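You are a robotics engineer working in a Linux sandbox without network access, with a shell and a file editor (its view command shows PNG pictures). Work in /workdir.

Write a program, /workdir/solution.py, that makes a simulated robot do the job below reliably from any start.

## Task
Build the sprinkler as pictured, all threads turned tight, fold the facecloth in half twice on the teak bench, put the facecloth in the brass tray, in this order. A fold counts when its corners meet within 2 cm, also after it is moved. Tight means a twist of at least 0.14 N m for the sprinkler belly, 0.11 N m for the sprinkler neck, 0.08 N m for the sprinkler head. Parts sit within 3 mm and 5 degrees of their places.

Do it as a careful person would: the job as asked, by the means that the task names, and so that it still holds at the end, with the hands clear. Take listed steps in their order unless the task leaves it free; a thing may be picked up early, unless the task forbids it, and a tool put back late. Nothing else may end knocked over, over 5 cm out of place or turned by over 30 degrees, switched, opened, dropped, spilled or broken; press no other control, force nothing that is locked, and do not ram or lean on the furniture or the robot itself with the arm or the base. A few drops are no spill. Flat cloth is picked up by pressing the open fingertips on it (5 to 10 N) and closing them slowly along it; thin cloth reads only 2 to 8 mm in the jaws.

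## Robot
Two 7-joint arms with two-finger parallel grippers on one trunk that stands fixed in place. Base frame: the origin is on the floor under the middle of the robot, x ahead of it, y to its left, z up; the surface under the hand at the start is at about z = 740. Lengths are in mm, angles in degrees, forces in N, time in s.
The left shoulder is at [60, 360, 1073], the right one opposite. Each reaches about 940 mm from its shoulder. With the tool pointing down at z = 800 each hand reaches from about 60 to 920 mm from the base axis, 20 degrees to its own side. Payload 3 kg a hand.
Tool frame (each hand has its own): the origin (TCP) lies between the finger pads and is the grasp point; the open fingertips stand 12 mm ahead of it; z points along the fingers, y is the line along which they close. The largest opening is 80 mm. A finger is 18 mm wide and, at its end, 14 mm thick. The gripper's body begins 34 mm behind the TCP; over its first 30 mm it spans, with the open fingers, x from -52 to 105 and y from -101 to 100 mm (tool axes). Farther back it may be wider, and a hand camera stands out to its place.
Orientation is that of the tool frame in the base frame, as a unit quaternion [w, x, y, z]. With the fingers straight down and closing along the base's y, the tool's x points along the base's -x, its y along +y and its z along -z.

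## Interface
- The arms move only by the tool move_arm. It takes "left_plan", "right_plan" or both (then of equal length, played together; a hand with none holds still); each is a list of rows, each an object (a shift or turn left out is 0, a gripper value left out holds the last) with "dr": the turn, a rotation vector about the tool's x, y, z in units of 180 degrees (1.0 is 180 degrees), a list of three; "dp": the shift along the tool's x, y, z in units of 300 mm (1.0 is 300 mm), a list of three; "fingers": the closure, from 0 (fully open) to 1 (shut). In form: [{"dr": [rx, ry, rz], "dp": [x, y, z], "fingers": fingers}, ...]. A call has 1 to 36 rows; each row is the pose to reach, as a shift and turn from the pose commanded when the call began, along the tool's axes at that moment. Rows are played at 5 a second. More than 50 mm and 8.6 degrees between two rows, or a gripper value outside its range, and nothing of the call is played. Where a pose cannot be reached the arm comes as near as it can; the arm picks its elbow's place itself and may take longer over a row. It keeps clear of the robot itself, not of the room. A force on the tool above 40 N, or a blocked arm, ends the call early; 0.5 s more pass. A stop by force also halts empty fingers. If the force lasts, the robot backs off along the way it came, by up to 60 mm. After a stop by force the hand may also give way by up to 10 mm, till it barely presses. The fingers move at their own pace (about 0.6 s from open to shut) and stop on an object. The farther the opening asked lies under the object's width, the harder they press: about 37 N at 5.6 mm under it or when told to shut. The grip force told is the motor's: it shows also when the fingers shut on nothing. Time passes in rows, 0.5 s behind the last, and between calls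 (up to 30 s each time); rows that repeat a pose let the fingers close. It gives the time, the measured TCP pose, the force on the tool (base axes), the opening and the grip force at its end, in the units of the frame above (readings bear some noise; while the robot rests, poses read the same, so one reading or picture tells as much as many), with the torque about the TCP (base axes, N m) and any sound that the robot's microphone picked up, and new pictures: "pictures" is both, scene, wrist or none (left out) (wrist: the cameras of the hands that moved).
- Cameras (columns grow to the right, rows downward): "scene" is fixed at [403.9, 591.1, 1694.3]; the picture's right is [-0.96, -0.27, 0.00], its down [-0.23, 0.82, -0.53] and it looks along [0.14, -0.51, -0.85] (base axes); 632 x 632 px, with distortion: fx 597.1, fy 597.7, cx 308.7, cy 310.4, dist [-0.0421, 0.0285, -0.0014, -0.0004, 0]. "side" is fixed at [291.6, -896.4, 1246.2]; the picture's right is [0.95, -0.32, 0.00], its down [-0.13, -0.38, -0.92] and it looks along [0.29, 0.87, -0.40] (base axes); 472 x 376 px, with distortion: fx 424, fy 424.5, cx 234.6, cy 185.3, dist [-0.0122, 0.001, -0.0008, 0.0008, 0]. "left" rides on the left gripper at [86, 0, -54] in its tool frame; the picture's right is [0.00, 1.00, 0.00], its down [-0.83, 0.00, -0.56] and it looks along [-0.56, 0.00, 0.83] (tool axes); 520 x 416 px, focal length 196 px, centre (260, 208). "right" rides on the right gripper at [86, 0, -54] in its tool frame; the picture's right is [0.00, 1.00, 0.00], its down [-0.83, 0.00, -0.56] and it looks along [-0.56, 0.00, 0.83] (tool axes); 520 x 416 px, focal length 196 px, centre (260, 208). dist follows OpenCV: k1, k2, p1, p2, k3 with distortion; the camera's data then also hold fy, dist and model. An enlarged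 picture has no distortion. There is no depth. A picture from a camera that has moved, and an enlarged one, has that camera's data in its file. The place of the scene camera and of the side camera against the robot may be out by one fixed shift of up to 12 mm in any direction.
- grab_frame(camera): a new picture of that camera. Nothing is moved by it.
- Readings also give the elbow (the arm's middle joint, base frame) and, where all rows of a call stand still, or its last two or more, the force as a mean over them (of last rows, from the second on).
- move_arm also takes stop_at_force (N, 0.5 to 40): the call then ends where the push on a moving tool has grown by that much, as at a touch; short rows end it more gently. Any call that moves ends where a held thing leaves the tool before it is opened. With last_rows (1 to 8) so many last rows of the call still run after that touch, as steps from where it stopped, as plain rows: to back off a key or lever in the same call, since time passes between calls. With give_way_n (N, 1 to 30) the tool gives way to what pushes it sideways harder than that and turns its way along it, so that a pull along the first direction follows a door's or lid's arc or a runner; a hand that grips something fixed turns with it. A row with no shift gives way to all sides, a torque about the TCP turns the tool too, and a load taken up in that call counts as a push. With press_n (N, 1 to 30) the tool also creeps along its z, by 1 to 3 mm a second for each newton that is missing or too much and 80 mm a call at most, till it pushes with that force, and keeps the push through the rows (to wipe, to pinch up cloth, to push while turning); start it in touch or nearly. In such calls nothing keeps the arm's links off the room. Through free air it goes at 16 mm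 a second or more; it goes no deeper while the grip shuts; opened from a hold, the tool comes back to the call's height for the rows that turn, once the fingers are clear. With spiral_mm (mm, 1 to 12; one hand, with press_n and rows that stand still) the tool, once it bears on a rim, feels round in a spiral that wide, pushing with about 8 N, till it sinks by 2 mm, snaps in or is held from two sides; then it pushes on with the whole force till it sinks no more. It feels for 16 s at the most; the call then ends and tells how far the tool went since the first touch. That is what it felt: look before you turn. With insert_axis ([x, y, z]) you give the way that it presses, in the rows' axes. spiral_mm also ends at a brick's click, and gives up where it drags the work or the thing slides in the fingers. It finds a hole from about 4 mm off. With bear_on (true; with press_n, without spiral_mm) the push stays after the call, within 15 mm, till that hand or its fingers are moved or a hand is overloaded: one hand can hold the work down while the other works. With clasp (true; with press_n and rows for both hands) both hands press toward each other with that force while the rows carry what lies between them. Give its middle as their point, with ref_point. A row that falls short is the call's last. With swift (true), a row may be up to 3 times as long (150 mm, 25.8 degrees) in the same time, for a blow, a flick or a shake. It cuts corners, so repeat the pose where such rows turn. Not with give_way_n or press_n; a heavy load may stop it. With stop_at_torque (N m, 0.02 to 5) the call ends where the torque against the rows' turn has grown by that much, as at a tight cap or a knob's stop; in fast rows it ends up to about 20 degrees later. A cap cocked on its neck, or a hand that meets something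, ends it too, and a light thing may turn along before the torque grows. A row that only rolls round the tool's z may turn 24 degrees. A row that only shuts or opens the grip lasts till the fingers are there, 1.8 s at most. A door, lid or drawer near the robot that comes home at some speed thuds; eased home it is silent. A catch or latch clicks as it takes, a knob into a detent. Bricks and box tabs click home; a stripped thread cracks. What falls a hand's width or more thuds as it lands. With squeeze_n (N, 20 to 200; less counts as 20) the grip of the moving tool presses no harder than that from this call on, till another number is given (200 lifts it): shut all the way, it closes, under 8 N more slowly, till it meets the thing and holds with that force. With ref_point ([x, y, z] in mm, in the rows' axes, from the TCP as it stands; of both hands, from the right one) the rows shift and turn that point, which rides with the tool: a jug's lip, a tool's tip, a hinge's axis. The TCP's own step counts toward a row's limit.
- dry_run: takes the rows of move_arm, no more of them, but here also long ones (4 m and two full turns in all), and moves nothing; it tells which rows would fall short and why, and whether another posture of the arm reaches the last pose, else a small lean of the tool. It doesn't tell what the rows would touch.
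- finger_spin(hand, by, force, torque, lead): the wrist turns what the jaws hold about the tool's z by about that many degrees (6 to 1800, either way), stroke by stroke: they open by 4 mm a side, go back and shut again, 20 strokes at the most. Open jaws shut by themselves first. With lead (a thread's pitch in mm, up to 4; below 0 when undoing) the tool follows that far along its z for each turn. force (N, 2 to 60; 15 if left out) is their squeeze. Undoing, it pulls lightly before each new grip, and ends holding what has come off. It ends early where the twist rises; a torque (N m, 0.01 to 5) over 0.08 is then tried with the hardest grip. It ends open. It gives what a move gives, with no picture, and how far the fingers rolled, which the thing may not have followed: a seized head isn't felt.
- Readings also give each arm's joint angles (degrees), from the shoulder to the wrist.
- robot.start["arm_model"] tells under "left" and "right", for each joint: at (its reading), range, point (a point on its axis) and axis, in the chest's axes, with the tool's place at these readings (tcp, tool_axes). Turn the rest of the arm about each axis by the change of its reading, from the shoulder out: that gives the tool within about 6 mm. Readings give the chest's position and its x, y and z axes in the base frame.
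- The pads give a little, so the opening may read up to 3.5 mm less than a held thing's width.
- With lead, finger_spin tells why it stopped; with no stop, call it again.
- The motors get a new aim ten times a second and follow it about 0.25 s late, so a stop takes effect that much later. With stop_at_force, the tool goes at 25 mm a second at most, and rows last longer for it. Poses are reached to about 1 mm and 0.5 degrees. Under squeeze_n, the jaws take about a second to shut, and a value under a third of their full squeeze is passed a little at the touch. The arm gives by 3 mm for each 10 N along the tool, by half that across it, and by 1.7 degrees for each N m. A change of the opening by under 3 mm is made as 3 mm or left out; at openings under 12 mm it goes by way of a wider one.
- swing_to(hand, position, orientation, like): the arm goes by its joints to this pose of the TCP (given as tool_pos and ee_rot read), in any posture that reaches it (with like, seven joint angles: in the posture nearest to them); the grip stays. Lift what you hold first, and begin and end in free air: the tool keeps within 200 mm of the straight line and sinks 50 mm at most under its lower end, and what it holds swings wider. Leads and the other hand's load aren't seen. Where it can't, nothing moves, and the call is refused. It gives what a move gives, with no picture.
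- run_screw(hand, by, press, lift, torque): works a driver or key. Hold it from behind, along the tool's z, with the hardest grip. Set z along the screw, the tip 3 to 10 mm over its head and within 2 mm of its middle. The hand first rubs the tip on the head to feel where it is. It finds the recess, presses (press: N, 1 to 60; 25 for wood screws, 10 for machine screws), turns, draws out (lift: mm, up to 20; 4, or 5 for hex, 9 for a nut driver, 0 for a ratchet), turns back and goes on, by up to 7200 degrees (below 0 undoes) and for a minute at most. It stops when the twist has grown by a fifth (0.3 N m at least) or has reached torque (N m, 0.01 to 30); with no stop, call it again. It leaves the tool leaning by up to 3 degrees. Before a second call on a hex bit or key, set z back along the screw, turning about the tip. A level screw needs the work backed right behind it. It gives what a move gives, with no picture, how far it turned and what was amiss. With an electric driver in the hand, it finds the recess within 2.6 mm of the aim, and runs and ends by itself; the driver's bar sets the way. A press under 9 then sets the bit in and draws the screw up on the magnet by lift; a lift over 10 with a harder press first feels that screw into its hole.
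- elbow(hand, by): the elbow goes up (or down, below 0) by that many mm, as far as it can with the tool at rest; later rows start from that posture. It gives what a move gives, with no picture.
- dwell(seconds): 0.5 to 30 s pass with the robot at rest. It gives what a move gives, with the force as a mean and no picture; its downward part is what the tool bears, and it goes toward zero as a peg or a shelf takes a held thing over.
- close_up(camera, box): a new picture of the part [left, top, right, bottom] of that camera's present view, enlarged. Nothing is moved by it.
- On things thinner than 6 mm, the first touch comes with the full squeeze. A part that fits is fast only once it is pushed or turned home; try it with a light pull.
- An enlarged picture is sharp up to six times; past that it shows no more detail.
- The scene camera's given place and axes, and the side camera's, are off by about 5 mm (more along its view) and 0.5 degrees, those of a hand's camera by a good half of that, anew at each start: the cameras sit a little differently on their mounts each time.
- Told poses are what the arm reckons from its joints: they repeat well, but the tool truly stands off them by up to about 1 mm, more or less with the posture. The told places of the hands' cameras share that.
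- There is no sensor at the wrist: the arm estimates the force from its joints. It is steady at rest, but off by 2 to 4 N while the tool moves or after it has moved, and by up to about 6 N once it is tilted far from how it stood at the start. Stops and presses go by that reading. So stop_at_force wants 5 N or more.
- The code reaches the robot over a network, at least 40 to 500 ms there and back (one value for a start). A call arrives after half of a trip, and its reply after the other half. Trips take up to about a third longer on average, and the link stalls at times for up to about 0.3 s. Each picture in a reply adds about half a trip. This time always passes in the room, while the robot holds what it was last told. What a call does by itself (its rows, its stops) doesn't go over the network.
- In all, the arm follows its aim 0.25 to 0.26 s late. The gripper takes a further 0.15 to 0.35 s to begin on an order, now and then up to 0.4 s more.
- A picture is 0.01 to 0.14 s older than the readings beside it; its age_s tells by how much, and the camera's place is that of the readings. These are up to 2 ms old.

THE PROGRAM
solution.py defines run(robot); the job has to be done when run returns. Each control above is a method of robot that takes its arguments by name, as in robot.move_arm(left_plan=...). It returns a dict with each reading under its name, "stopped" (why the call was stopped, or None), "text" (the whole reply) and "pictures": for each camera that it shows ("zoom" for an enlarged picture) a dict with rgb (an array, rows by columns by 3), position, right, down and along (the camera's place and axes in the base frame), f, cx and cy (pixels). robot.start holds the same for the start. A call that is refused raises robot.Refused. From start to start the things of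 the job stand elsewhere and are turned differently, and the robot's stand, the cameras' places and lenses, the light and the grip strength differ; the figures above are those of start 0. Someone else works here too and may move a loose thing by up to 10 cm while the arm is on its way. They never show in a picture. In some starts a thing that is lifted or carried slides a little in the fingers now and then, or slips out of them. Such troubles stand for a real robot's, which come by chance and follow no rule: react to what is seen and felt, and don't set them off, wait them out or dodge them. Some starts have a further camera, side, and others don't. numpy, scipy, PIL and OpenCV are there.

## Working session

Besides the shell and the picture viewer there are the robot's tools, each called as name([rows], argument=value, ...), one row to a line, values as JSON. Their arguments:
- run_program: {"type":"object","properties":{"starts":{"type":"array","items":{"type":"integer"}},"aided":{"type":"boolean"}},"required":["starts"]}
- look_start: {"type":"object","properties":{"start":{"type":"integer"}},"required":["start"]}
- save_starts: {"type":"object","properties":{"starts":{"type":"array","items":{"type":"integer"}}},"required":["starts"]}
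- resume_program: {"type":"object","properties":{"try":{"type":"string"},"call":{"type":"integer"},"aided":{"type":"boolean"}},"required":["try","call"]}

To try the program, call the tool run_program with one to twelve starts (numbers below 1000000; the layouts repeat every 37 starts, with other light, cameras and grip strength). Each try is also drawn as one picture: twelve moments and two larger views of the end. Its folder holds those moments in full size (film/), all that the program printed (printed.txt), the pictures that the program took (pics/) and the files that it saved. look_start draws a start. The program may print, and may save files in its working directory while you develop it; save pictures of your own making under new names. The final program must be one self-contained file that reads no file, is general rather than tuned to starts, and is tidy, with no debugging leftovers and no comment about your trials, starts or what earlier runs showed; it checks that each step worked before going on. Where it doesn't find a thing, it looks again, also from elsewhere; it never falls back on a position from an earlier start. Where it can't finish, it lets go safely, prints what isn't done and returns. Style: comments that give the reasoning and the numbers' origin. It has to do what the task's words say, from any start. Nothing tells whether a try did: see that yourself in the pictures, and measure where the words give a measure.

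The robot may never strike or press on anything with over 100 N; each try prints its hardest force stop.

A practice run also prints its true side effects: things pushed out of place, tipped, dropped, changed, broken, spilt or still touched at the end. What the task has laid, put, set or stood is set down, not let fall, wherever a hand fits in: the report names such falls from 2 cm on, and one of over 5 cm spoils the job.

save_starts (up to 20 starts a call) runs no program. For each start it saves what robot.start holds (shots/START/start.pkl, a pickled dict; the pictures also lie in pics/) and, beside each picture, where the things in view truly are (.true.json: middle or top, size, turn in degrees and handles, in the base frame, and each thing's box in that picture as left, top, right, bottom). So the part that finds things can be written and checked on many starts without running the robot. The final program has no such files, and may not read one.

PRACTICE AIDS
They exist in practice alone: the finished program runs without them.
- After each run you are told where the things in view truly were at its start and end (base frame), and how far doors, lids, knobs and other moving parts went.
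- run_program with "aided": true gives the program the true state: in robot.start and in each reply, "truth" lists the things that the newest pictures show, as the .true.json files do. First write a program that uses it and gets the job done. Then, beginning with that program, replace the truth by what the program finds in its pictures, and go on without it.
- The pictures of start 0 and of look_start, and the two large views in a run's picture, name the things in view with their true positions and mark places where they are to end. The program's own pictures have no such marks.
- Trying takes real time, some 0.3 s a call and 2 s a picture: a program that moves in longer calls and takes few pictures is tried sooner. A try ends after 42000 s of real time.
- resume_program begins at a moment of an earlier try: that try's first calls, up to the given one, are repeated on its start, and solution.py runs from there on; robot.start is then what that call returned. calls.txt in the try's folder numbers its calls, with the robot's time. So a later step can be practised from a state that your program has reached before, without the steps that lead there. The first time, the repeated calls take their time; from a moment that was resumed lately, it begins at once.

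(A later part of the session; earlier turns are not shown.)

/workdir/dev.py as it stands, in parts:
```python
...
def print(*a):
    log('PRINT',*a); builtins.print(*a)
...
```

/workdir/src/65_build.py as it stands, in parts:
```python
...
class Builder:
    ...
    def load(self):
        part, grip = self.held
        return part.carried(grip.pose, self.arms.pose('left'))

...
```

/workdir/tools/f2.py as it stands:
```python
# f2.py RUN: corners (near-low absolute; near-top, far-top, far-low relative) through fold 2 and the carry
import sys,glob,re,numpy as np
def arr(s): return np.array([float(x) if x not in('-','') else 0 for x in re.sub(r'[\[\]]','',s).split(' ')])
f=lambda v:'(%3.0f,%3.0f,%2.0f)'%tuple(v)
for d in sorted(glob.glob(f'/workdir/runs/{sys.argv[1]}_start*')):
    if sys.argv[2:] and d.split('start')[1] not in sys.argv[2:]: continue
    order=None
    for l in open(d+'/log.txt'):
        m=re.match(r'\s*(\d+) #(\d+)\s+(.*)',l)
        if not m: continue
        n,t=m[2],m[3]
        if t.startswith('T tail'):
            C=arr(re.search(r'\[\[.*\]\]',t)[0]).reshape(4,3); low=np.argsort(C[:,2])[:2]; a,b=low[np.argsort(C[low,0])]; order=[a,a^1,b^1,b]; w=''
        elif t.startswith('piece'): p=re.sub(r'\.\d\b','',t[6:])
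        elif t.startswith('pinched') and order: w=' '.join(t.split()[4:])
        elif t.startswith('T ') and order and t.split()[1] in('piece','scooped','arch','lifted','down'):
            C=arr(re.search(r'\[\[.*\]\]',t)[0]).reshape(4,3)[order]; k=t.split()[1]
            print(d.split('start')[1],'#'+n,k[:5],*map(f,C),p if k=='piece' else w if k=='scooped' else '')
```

```bash
cd /workdir && python3 tools/f2.py 051 | grep -E "scoop|lifte" | awk '/scoop/{s=$0; n++; if ($0 ~ /q6 [45]/) print s} /lifte/{print "        " $0}' | sed -e 's/q6.*//' | cut -c1-120; grep -h -B1 "passed its limit" runs/051_start*/log.txt | cut -c1-150 | grep -v "^--" | head -40
```

```text
1 #122 scoop ( 48,  9, 9) ( 45,  3,20) ( 42, -1,27) ( 40,  7,54) 20.8 -0.06 w 13.3 
        1 #124 lifte (171, 12,213) (168,  5,224) (165,  1,230) (165, 10,260) 
1 #315 scoop ( 46,  3, 9) ( 42,  1,17) ( 41,  2,29) ( 54,  3,55) 21.3 -0.96 w 12.9 
        1 #317 lifte (173,  4,212) (169,  3,220) (167,  2,232) (179,  4,259) 
1 #544 scoop ( 49, 11, 5) ( 46,  5,16) ( 41, -2,26) ( 42,  8,52) 21.4 -4.5 w 12.9 
        1 #546 lifte (173, 13,212) (170,  6,223) (165, -0,232) (166,  9,258) 
13 #144 scoop ( 46,  4,10) ( 45,  1,19) ( 43,  4,22) ( 43,  5,57) 21.6 0.44 w 14.3 
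        13 #146 lifte (171,  6,212) (169,  3,221) (168,  6,225) (166,  7,260) 
13 #342 scoop ( 47, 18, 8) ( 46, 12,17) ( 43, -5,25) ( 34,  9,52) 21.1 -1.3 w 12.9 
        13 #344 lifte (172, 20,212) (169, 14,221) (166, -4,229) (158, 11,256) 
13 #517 scoop ( 16, 19, 3) ( 25,  7,13) ( 13, 11,41) ( 25, 14,54) 21.7 -2.5 w 10.5 
13 #690 scoop ( 48, 21, 7) ( 46, 15,13) ( 34, -3,25) ( 35, 10,47) 21.6 -3.4 w 12.9 
        13 #692 lifte (171, 22,214) (170, 17,220) (157, -1,231) (158, 11,254) 
14 #136 scoop ( 47,  4,15) ( 43, -1,18) ( 41,  3,28) ( 38,  6,56) 21.5 0.54 w 12.9 
        14 #138 lifte (173,  4,217) (169, -1,221) (166,  3,230) (161,  6,258) 
14 #425 scoop ( 49,  4,11) ( 46, -3,15) ( 43, -1,23) ( 36,  6,53) 21.6 -1.4 w 13.3 
        14 #427 lifte (173,  6,215) (170, -1,219) (166,  1,227) (158,  8,257) 
14 #587 scoop ( 49, 15,10) ( 47,  9,16) ( 39, -1,29) ( 39, 12,54) 21.1 -1.3 w 10 
15 #118 scoop ( 46,  3, 6) ( 43,  2,14) ( 42,  2,21) ( 49,  3,51) 21.2 -3.1 w 16.8 
        15 #120 lifte (172,  4,212) (170,  4,220) (167,  5,227) (170,  5,256) 
15 #617 scoop ( 46,  3,13) ( 42, -3,19) ( 40,  4,27) ( 56,  9,58) 21.3 -0.66 w 16.2 
        15 #619 lifte (171,  5,218) (168, -0,223) (165,  7,231) (179, 11,262) 
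16 #211 scoop ( 46,  6, 4) ( 45,  4,13) ( 41,  2,22) ( 40,  3,51) 21.7 -5.4 w 14.3 
        16 #213 lifte (173,  6,213) (169,  5,221) (165,  2,230) (165,  3,258) 
16 #442 scoop ( 48, 10,10) ( 45,  2,18) ( 44,  9,26) ( 38,  4,55) 21.7 0.14 w 13.6 
        16 #444 lifte (170, 12,213) (167,  3,221) (165, 10,229) (158,  7,258) 
21 #540 scoop ( 46,  9, 7) ( 45,  4,17) ( 43, -0,14) ( 39,  8,51) 21.5 -2.1 w 15.5 
        21 #542 lifte (171, 11,211) (171,  6,222) (167,  2,219) (166, 10,258) 
26 #134 scoop ( 45,  7, 8) ( 43,  2,18) ( 42,  3,22) ( 39,  4,54) 21.1 -1.8 w 16.2 
        26 #136 lifte (173,  8,214) (169,  4,224) (166,  5,227) (162,  6,258) 
26 #334 scoop ( 48, 11, 5) ( 45,  6,15) ( 35,  5,30) ( 39,  6,51) 21.4 -4.4 w 14.5 
        26 #336 lifte (170, 13,213) (167,  8,223) (158,  8,238) (161,  9,258) 
26 #597 scoop ( 48,  7, 6) ( 46,  3,13) ( 42,  1,13) ( 38,  8,52) 21.5 -3.2 w 18.3 
        26 #599 lifte (175,  7,212) (172,  3,219) (168,  1,219) (163,  8,257) 
32 #308 scoop ( 24,  7, 5) ( 25,  2,10) ( 25,  9,20) ( 22,  4,53) 21.1 -1.9 w 10.8 
32 #572 scoop ( 51, 23,10) ( 49, 12, 7) ( 32, -0,31) ( 44, 12,53) 21.9 -1.9 w 13 
        32 #574 lifte (173, 23,213) (172, 11,210) (156, -2,235) (165, 13,257) 
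33 #139 scoop ( 49, 12, 6) ( 47,  2,13) ( 45, -3,16) ( 41,  7,52) 21.6 -4.1 w 15.6 
        33 #141 lifte (162,-11,24) (173,  5,219) (169, -0,222) (163, 10,257) 
33 #519 scoop ( 45, 10, 8) ( 44,  7,18) ( 42,  7,21) ( 36,  5,53) 21.2 -1.4 w 16.9 
        33 #521 lifte (172, 13,212) (170, 11,221) (167, 11,224) (160,  8,256) 
33 #697 scoop ( 37, 11, 6) ( 36,  4,12) ( 33,  5,20) ( 26,  7,52) 21.4 -3.1 w 14.2 
        33 #699 lifte (172, 11,212) (171,  4,218) (168,  5,226) (161,  8,257) 
36 #126 scoop ( 31,  6, 7) ( 29, 10,12) ( 25,  1,23) ( 31,  5,54) 21 -2.9 w 13.5 
        36 #128 lifte (171,  6,213) (168, 10,218) (164, -0,229) (166,  4,260) 
36 #380 scoop ( 32,  5, 6) ( 30,  2,16) ( 28,  1,26) ( 33,  7,53) 21.1 -2.3 w 15.7 
        36 #382 lifte (168,  6,211) (165,  4,221) (163,  2,231) (166,  9,259) 
36 #608 scoop ( 30,  3, 7) ( 29,  2,17) ( 26,  1,25) ( 34,  6,55) 21.5 -2.9 w 14.9 
        36 #610 lifte (169,  3,212) (167,  2,221) (164,  2,229) (169,  7,259) 
7 #124 scoop ( 48,  3,11) ( 45,  4,19) ( 42,  1,28) ( 46,  7,57) 21.6 0.14 w 12.8 
        7 #126 lifte (172,  4,213) (169,  4,221) (165,  1,229) (169,  9,259) 
7 #579 scoop ( 51,  5, 6) ( 48,  9,12) ( 45,  6,26) ( 44,  5,52) 21.8 -4.4 w 12 
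        7 #581 lifte (172,  6,214) (171,  9,220) (166,  7,233) (165,  6,259) 
8 #120 scoop ( 26,  7,14) ( 19,  7,26) ( 23,  1,27) ( 27,  8,56) 21.3 -0.56 w 9.6 
8 #290 scoop ( 24,  7, 6) ( 28, -1, 8) ( 26,  4, 8) ( 28,  7,54) 21.3 -3.4 w 10.5 
8 #476 scoop ( 25,  2,11) ( 20, -1,11) ( 24,  1,26) ( 26,  8,54) 21.3 -2.5 w 9.3 
1372 #511    T piece [[7 12 3] [0 7 8] [-1 -3 13] [7 10 22]] max 17 open 0.28 top 37
1381 #515    ! [stopped in row 3 (right hand): the force on the tool passed its limit at 40 N (the readings are from after the stop); the commanded po
 795 #302    T piece [[9 2 25] [-5 9 16] [4 1 8] [9 5 3]] max 15 open 0.27 top 34
 803 #306    ! [stopped in row 1 (right hand): the force on the tool passed its limit at 40 N (the readings are from after the stop); the commanded po
 883 #342    corner [425 -341.5] 147 0.99 T 2 [-1 0 5]
 891 #346    ! [stopped in row 4 (right hand): the force on the tool passed its limit at 50 N (the readings are from after the stop); the commanded po
1599 #691    T piece [[-1 3 15] [12 5 32] [10 9 3] [9 0 8]] max 13 open 0.26 top 38
1608 #695    ! [stopped in row 10 (right hand): the force on the tool passed its limit at 55 N (the readings are from after the stop); the commanded p
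 273 #120    T piece [[8 3 26] [-2 -1 17] [1 9 5] [7 5 3]] max 11 open 0.27 top 32
 281 #124    ! [stopped in row 6 (right hand): the force on the tool passed its limit at 44 N (the readings are from after the stop); the commanded po
 910 #374    T piece [[9 3 3] [6 1 8] [-1 -1 18] [11 7 23]] max 15 open 0.27 top 38
 918 #378    ! [stopped in row 8 (right hand): the force on the tool passed its limit at 40 N (the readings are from after the stop); the commanded po
1489 #602    T piece [[10 3 3] [4 2 8] [-0 -0 14] [13 4 30]] max 14 open 0.27 top 34
1498 #606    ! [stopped in row 8 (right hand): the force on the tool passed its limit at 40 N (the readings are from after the stop); the commanded po
 245 #114    T piece [[13 6 28] [-2 2 14] [9 1 8] [13 3 3]] max 16 open 0.27 top 35
 252 #118    ! [stopped in row 3 (right hand): the force on the tool passed its limit at 40 N (the readings are from after the stop); the commanded po
 655 #284    T piece [[10 4 25] [-3 2 12] [10 -2 8] [13 5 3]] max 16 open 0.27 top 34
 663 #288    ! [stopped in row 5 (right hand): the force on the tool passed its limit at 54 N (the readings are from after the stop); the commanded po
1109 #470    T piece [[7 -2 9] [11 -1 3] [11 5 27] [-1 0 16]] max 13 open 0.27 top 39
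1116 #474    ! [stopped in row 2 (right hand): the force on the tool passed its limit at 40 N (the readings are from after the stop); the commanded po
1241 #528   pinched left 50 z 18.1 19.1 w 6.8 lean -6
1252 #531    ! [stopped in row 20 (left hand): the force on the tool passed its limit at 40 N (the readings are from after the stop); the commanded po
1252 #531 PRINT Facecloth: stopped in row 20 (left hand): the force on the tool passed its limit at 40 N (the readings are from after the stop); the c
```

```bash
cd /workdir && cat > tools/sc.py <<'E'
import pickle,glob,sys,numpy as np
np.set_printoptions(formatter={'float':lambda x:'%4.0f'%x},linewidth=200)
for run in sys.argv[1:]:
  for d in sorted(glob.glob(f'/workdir/runs/{run}_start*')):
    st,mv=pickle.load(open(d+'/moves.pkl','rb'))
    for (a,b) in zip(mv,mv[1:]):
        n,name,kw,r=b
        if name=='move_arm' and kw.get('press_n')==10 and len(kw.get('right_plan',[]))>=17 and 'dp' in kw['right_plan'][0] and r['right_tool_pos'][0]<620:
            q0,q1=np.array(a[3]['right_joint angles']),np.array(r['right_joint angles'])
            print('%7s'%(d.split('start')[1]+'#%d'%n),'STOP' if r['stopped'] else '    ',np.array(a[3]['right_tool_pos']),q0,q1-q0,np.array(a[3]['right_contact_force']),np.array(r['right_contact_force']),'%.1f'%(r['time_s']-a[3]['time_s']),r['right_grip_width'])
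E
python3 tools/sc.py 050 051 | sort -k2,2
```

```text
  1#121      [ 407 -137  761] [ -40   48   61  145  -97   46   30] [   2   -2   -1   -1   -5    1    5] [  -1   -2    9] [  -3    0   11] 5.3 13.3
  1#314      [ 406 -139  761] [ -40   47   61  146  -98   45   29] [   2   -2   -1   -1   -5    1    4] [   2   -0    9] [  -2    1   10] 4.7 12.9
  1#543      [ 410 -136  761] [ -44   55   65  145 -101   53   30] [   2   -2   -2   -1   -5    1    4] [  -2   -1    8] [  -3    3    9] 4.7 12.9
  2#653      [ 422 -203  763] [ -52   48   62  148 -100   45   26] [   2   -1   -2   -1   -7    1    5] [  -2   -1    8] [  -4   -1    9] 5.1 16.0
  5#667      [ 395 -181  761] [ -50   48   63  151 -102   47   28] [   2   -1   -1   -1   -7    1    5] [  -1   -2    8] [  -3   -1   10] 5.0 13.4
  6#685      [ 408 -249  762] [ -64   50   65  154 -106   47   22] [   1   -1   -0   -1   -6    1    4] [   1   -2    9] [  -6   -1   10] 5.5 13.3
  7#123      [ 402 -202  762] [ -54   48   63  151 -104   45   25] [   2   -2   -0   -1   -6    2    5] [  -2    2    7] [  -4    1   11] 5.2 12.8
  7#578      [ 416 -195  762] [ -52   49   63  149 -102   46   25] [   2   -1   -1   -1   -6    1    5] [  -0   -1    8] [  -5    2    9] 5.8 12.0
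 11#786      [ 395 -239  762] [ -64   51   65  155 -108   48   22] [   1   -2    0   -1   -6    1    5] [   1   -1   10] [  -1   -3   11] 5.6 14.2
 13#143      [ 396 -190  762] [ -51   47   63  151 -103   45   28] [   1   -2   -0   -1   -5    1    5] [   0   -4   11] [  -2    0   11] 5.3 14.3
 13#341      [ 397 -180  761] [ -49   48   63  150 -101   46   32] [   2   -2   -1   -1   -6    2    5] [  -0   -1   10] [  -4    0   10] 5.2 12.9
 13#689      [ 398 -183  762] [ -49   47   63  150 -101   46   32] [   2   -2   -1   -1   -6    2    5] [   1   -3   11] [  -3   -0   10] 5.5 12.9
 14#135      [ 397 -218  762] [ -59   50   65  153 -106   48   25] [   1   -2    0   -1   -5    1    4] [  -1    0    8] [  -2    2   11] 5.0 12.9
 14#424      [ 390 -221  762] [ -60   50   65  154 -107   48   23] [   1   -1   -0   -1   -6    1    5] [  -3   -1    7] [  -3    1   10] 5.0 13.3
 14#586      [ 399 -207  761] [ -56   49   64  152 -104   47   27] [   1   -2   -0   -1   -6    1    5] [  -2   -1    8] [  -4   -0   10] 5.0 10.0
 15#117      [ 394 -182  761] [ -51   49   64  151 -103   47   26] [   2   -1   -1   -1   -8    1    6] [  -3   -3   10] [  -4    2    8] 5.2 16.8
 15#616      [ 394 -188  761] [ -53   49   64  152 -104   47   28] [   2   -2   -0   -1   -5    1    4] [  -1    1   11] [  -4    3   10] 4.8 16.2
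 16#210      [ 399 -222  762] [ -60   50   64  153 -106   47   22] [   2   -1   -1   -1   -7    2    5] [  -2    2    8] [  -3    1    9] 5.7 14.3
 16#441      [ 391 -218  762] [ -59   50   65  154 -106   48   25] [   1   -2    0   -1   -6    1    4] [  -1    0   10] [  -2    2   11] 4.7 13.6
 19#850      [ 406 -173  762] [ -47   47   62  149 -101   45   29] [   2   -2   -1   -1   -6    1    5] [   1   -4   10] [  -3    0    9] 4.8 15.2
 21#539      [ 391 -128  762] [ -38   47   62  146  -98   46   34] [   2   -2   -1   -1   -6    1    4] [   0   -2   11] [  -3    2   10] 5.2 15.5
 23#917      [ 405 -150  766] [ -44   49   63  147  -98   47   30] [   2   -2   -2   -1   -5    1    4] [   0    1    9] [  -4    1   10] 4.8 13.0
 26#133      [ 398 -178  761] [ -50   50   64  150 -102   48   27] [   1   -2   -1   -1   -6    1    5] [  -1   -1   10] [  -5    1   11] 5.4 16.2
 26#333      [ 401 -171  761] [ -47   48   62  149 -101   46   30] [   2   -2   -1   -1   -5    2    4] [  -0    1   10] [  -4    2    8] 4.9 14.5
 26#596      [ 399 -179  762] [ -49   48   63  150 -101   46   29] [   1   -2   -1   -1   -7    1    5] [   0   -1    8] [  -5    2    8] 5.4 18.3
 30#680      [ 393 -117  762] [ -36   47   61  145  -97   45   31] [   1   -2   -0   -1   -4    1    3] [  -3   -1    8] [  -2    0   10] 5.3 12.3
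 32#571      [ 402 -219  762] [ -57   48   64  152 -104   46   27] [   1   -2   -1   -1   -6    1    4] [  -1    0    9] [  -3    2   11] 5.1 13.0
 33#138      [ 410 -170  762] [ -46   47   62  148  -99   45   29] [   2   -2   -1   -1   -6    1    5] [  -1   -1    8] [  -3    3   10] 5.1 15.6
 33#518      [ 427 -148  761] [ -44   53   63  143  -97   50   29] [   2   -2   -1   -1   -5    1    4] [  -1   -1    9] [  -4    2   10] 5.1 16.9
 35#725      [ 407 -139  762] [ -40   48   61  146  -98   45   29] [   2   -2   -2   -1   -7    1    5] [   0   -2   11] [  -4   -0    9] 4.9 12.5
23#1307      [ 404 -157  765] [ -47   50   64  148 -101   48   28] [   2   -1   -1   -1   -6    1    4] [  -1   -0    8] [  -3    1   10] 5.0 16.5
  8#118 STOP [ 389 -242  761] [ -65   50   65  156 -108   47   20] [  -0   -0    0    0   -0   -0    0] [  -1   -2   10] [   2   -1    2] 1.0 53.3
  8#288 STOP [ 399 -240  761] [ -64   50   64  154 -107   46   20] [   0   -0   -0    0   -1    0    1] [   0   -1    8] [   1    0    1] 2.1 48.4
  8#474 STOP [ 394 -241  761] [ -64   49   64  155 -107   46   20] [   0   -0    0    0   -0    0    0] [  -2   -0    9] [   1    1    1] 1.5 58.9
 13#515 STOP [ 396 -187  762] [ -50   46   62  151 -101   45   31] [   0   -0   -0    0   -0    0    0] [  -0   -0   11] [   1    2    4] 1.3 54.9
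 17#693 STOP [ 395 -203  761] [ -55   48   64  152 -103   46   26] [   1   -1   -0   -0   -5    1    4] [  -1    0   10] [   1   -1    2] 2.8 30.7
 32#306 STOP [ 399 -224  761] [ -60   49   64  153 -106   46   21] [   0   -0    0    0   -0    0    0] [  -0   -1   10] [   1    1    1] 1.1 59.7
 33#695 STOP [ 412 -171  761] [ -46   48   62  148 -100   46   29] [   2   -1   -1   -0   -5    1    5] [   1    1   10] [   3    0    1] 3.3 29.6
 36#124 STOP [ 407 -205  761] [ -55   48   63  151 -103   45   23] [   1   -0   -0   -0   -2    0    2] [  -0   -3   10] [   0    1    1] 2.0 44.5
 36#378 STOP [ 407 -198  761] [ -52   48   63  150 -102   45   26] [   1   -1   -0   -0   -4    1    3] [  -1   -1   10] [  -1    2    2] 2.3 36.7
 36#606 STOP [ 406 -199  762] [ -54   48   63  151 -103   46   25] [   1   -1   -0   -0   -2    1    2] [  -1   -1    9] [   0    1    2] 2.5 37.4
```

```bash
cd /workdir && python3 tools/p.py 4 390 312 051_start33:141,521,699 050_start23:920,1310 051_start1:124 051_start13:146 051_start26:599 051_start33:149,529 051_start7:330 051_start15:128
```

```text
(no output)
```

View /workdir/v/a.png

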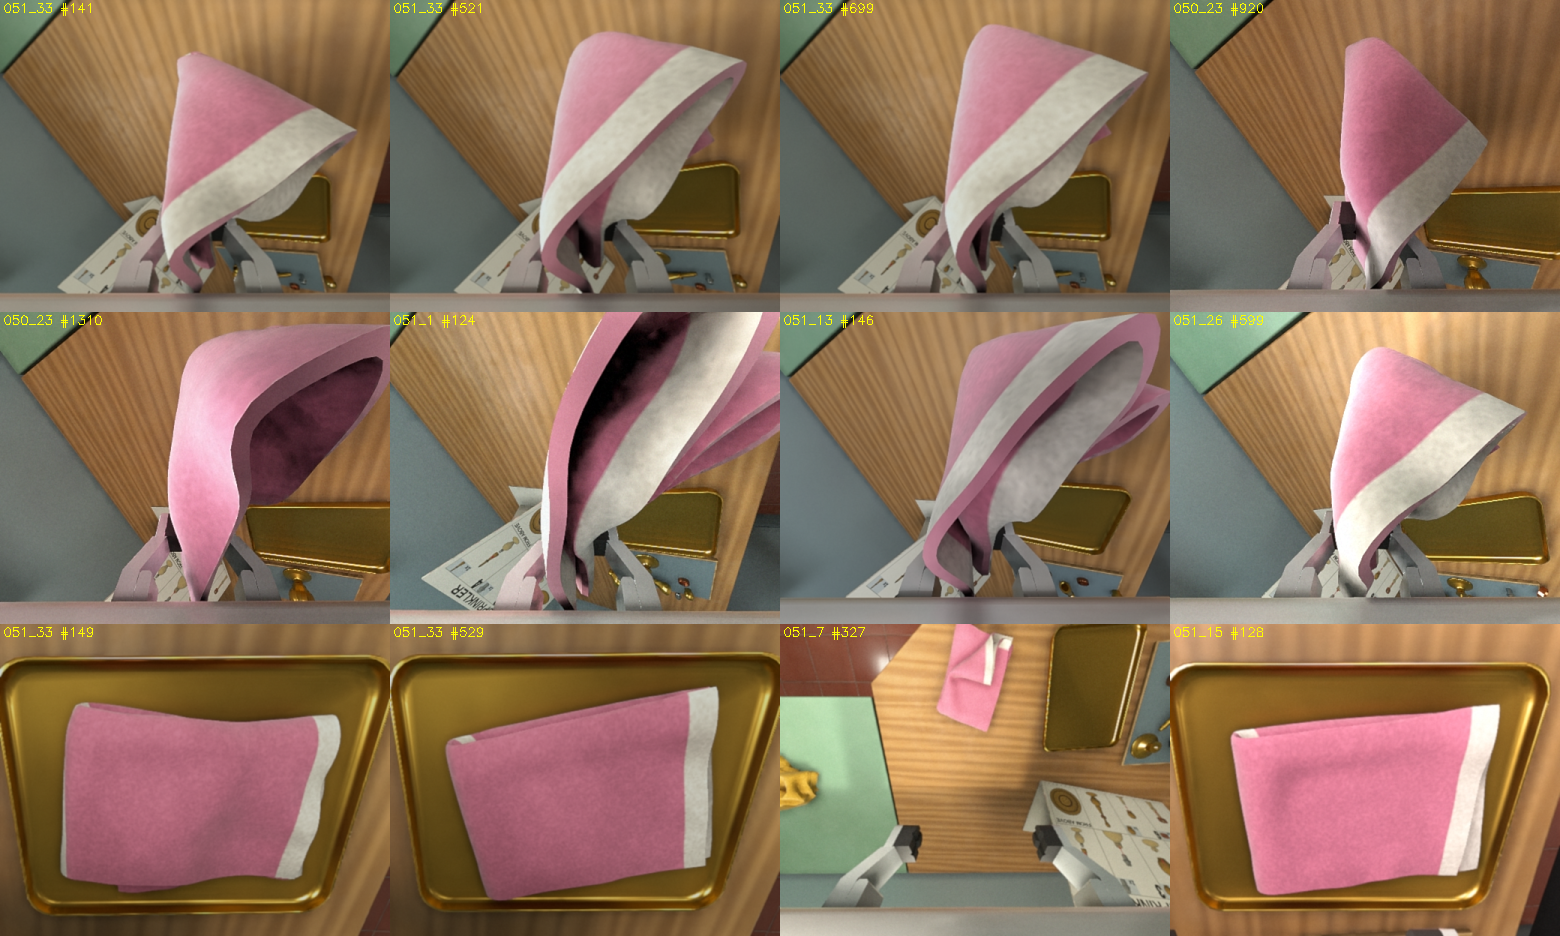

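```bash
cd /workdir && wc -l src/*.py
```

```text
    88 src/00_head.py
    64 src/08_chain.py
   147 src/10_arms.py
   116 src/20_view.py
   190 src/30_shapes.py
    79 src/35_fit.py
   154 src/40_bench.py
   109 src/45_search.py
   135 src/50_room.py
   135 src/55_scout.py
   165 src/60_plan.py
   259 src/65_build.py
   105 src/70_cloth.py
   510 src/75_fold.py
    32 src/90_run.py
  2288 total
```

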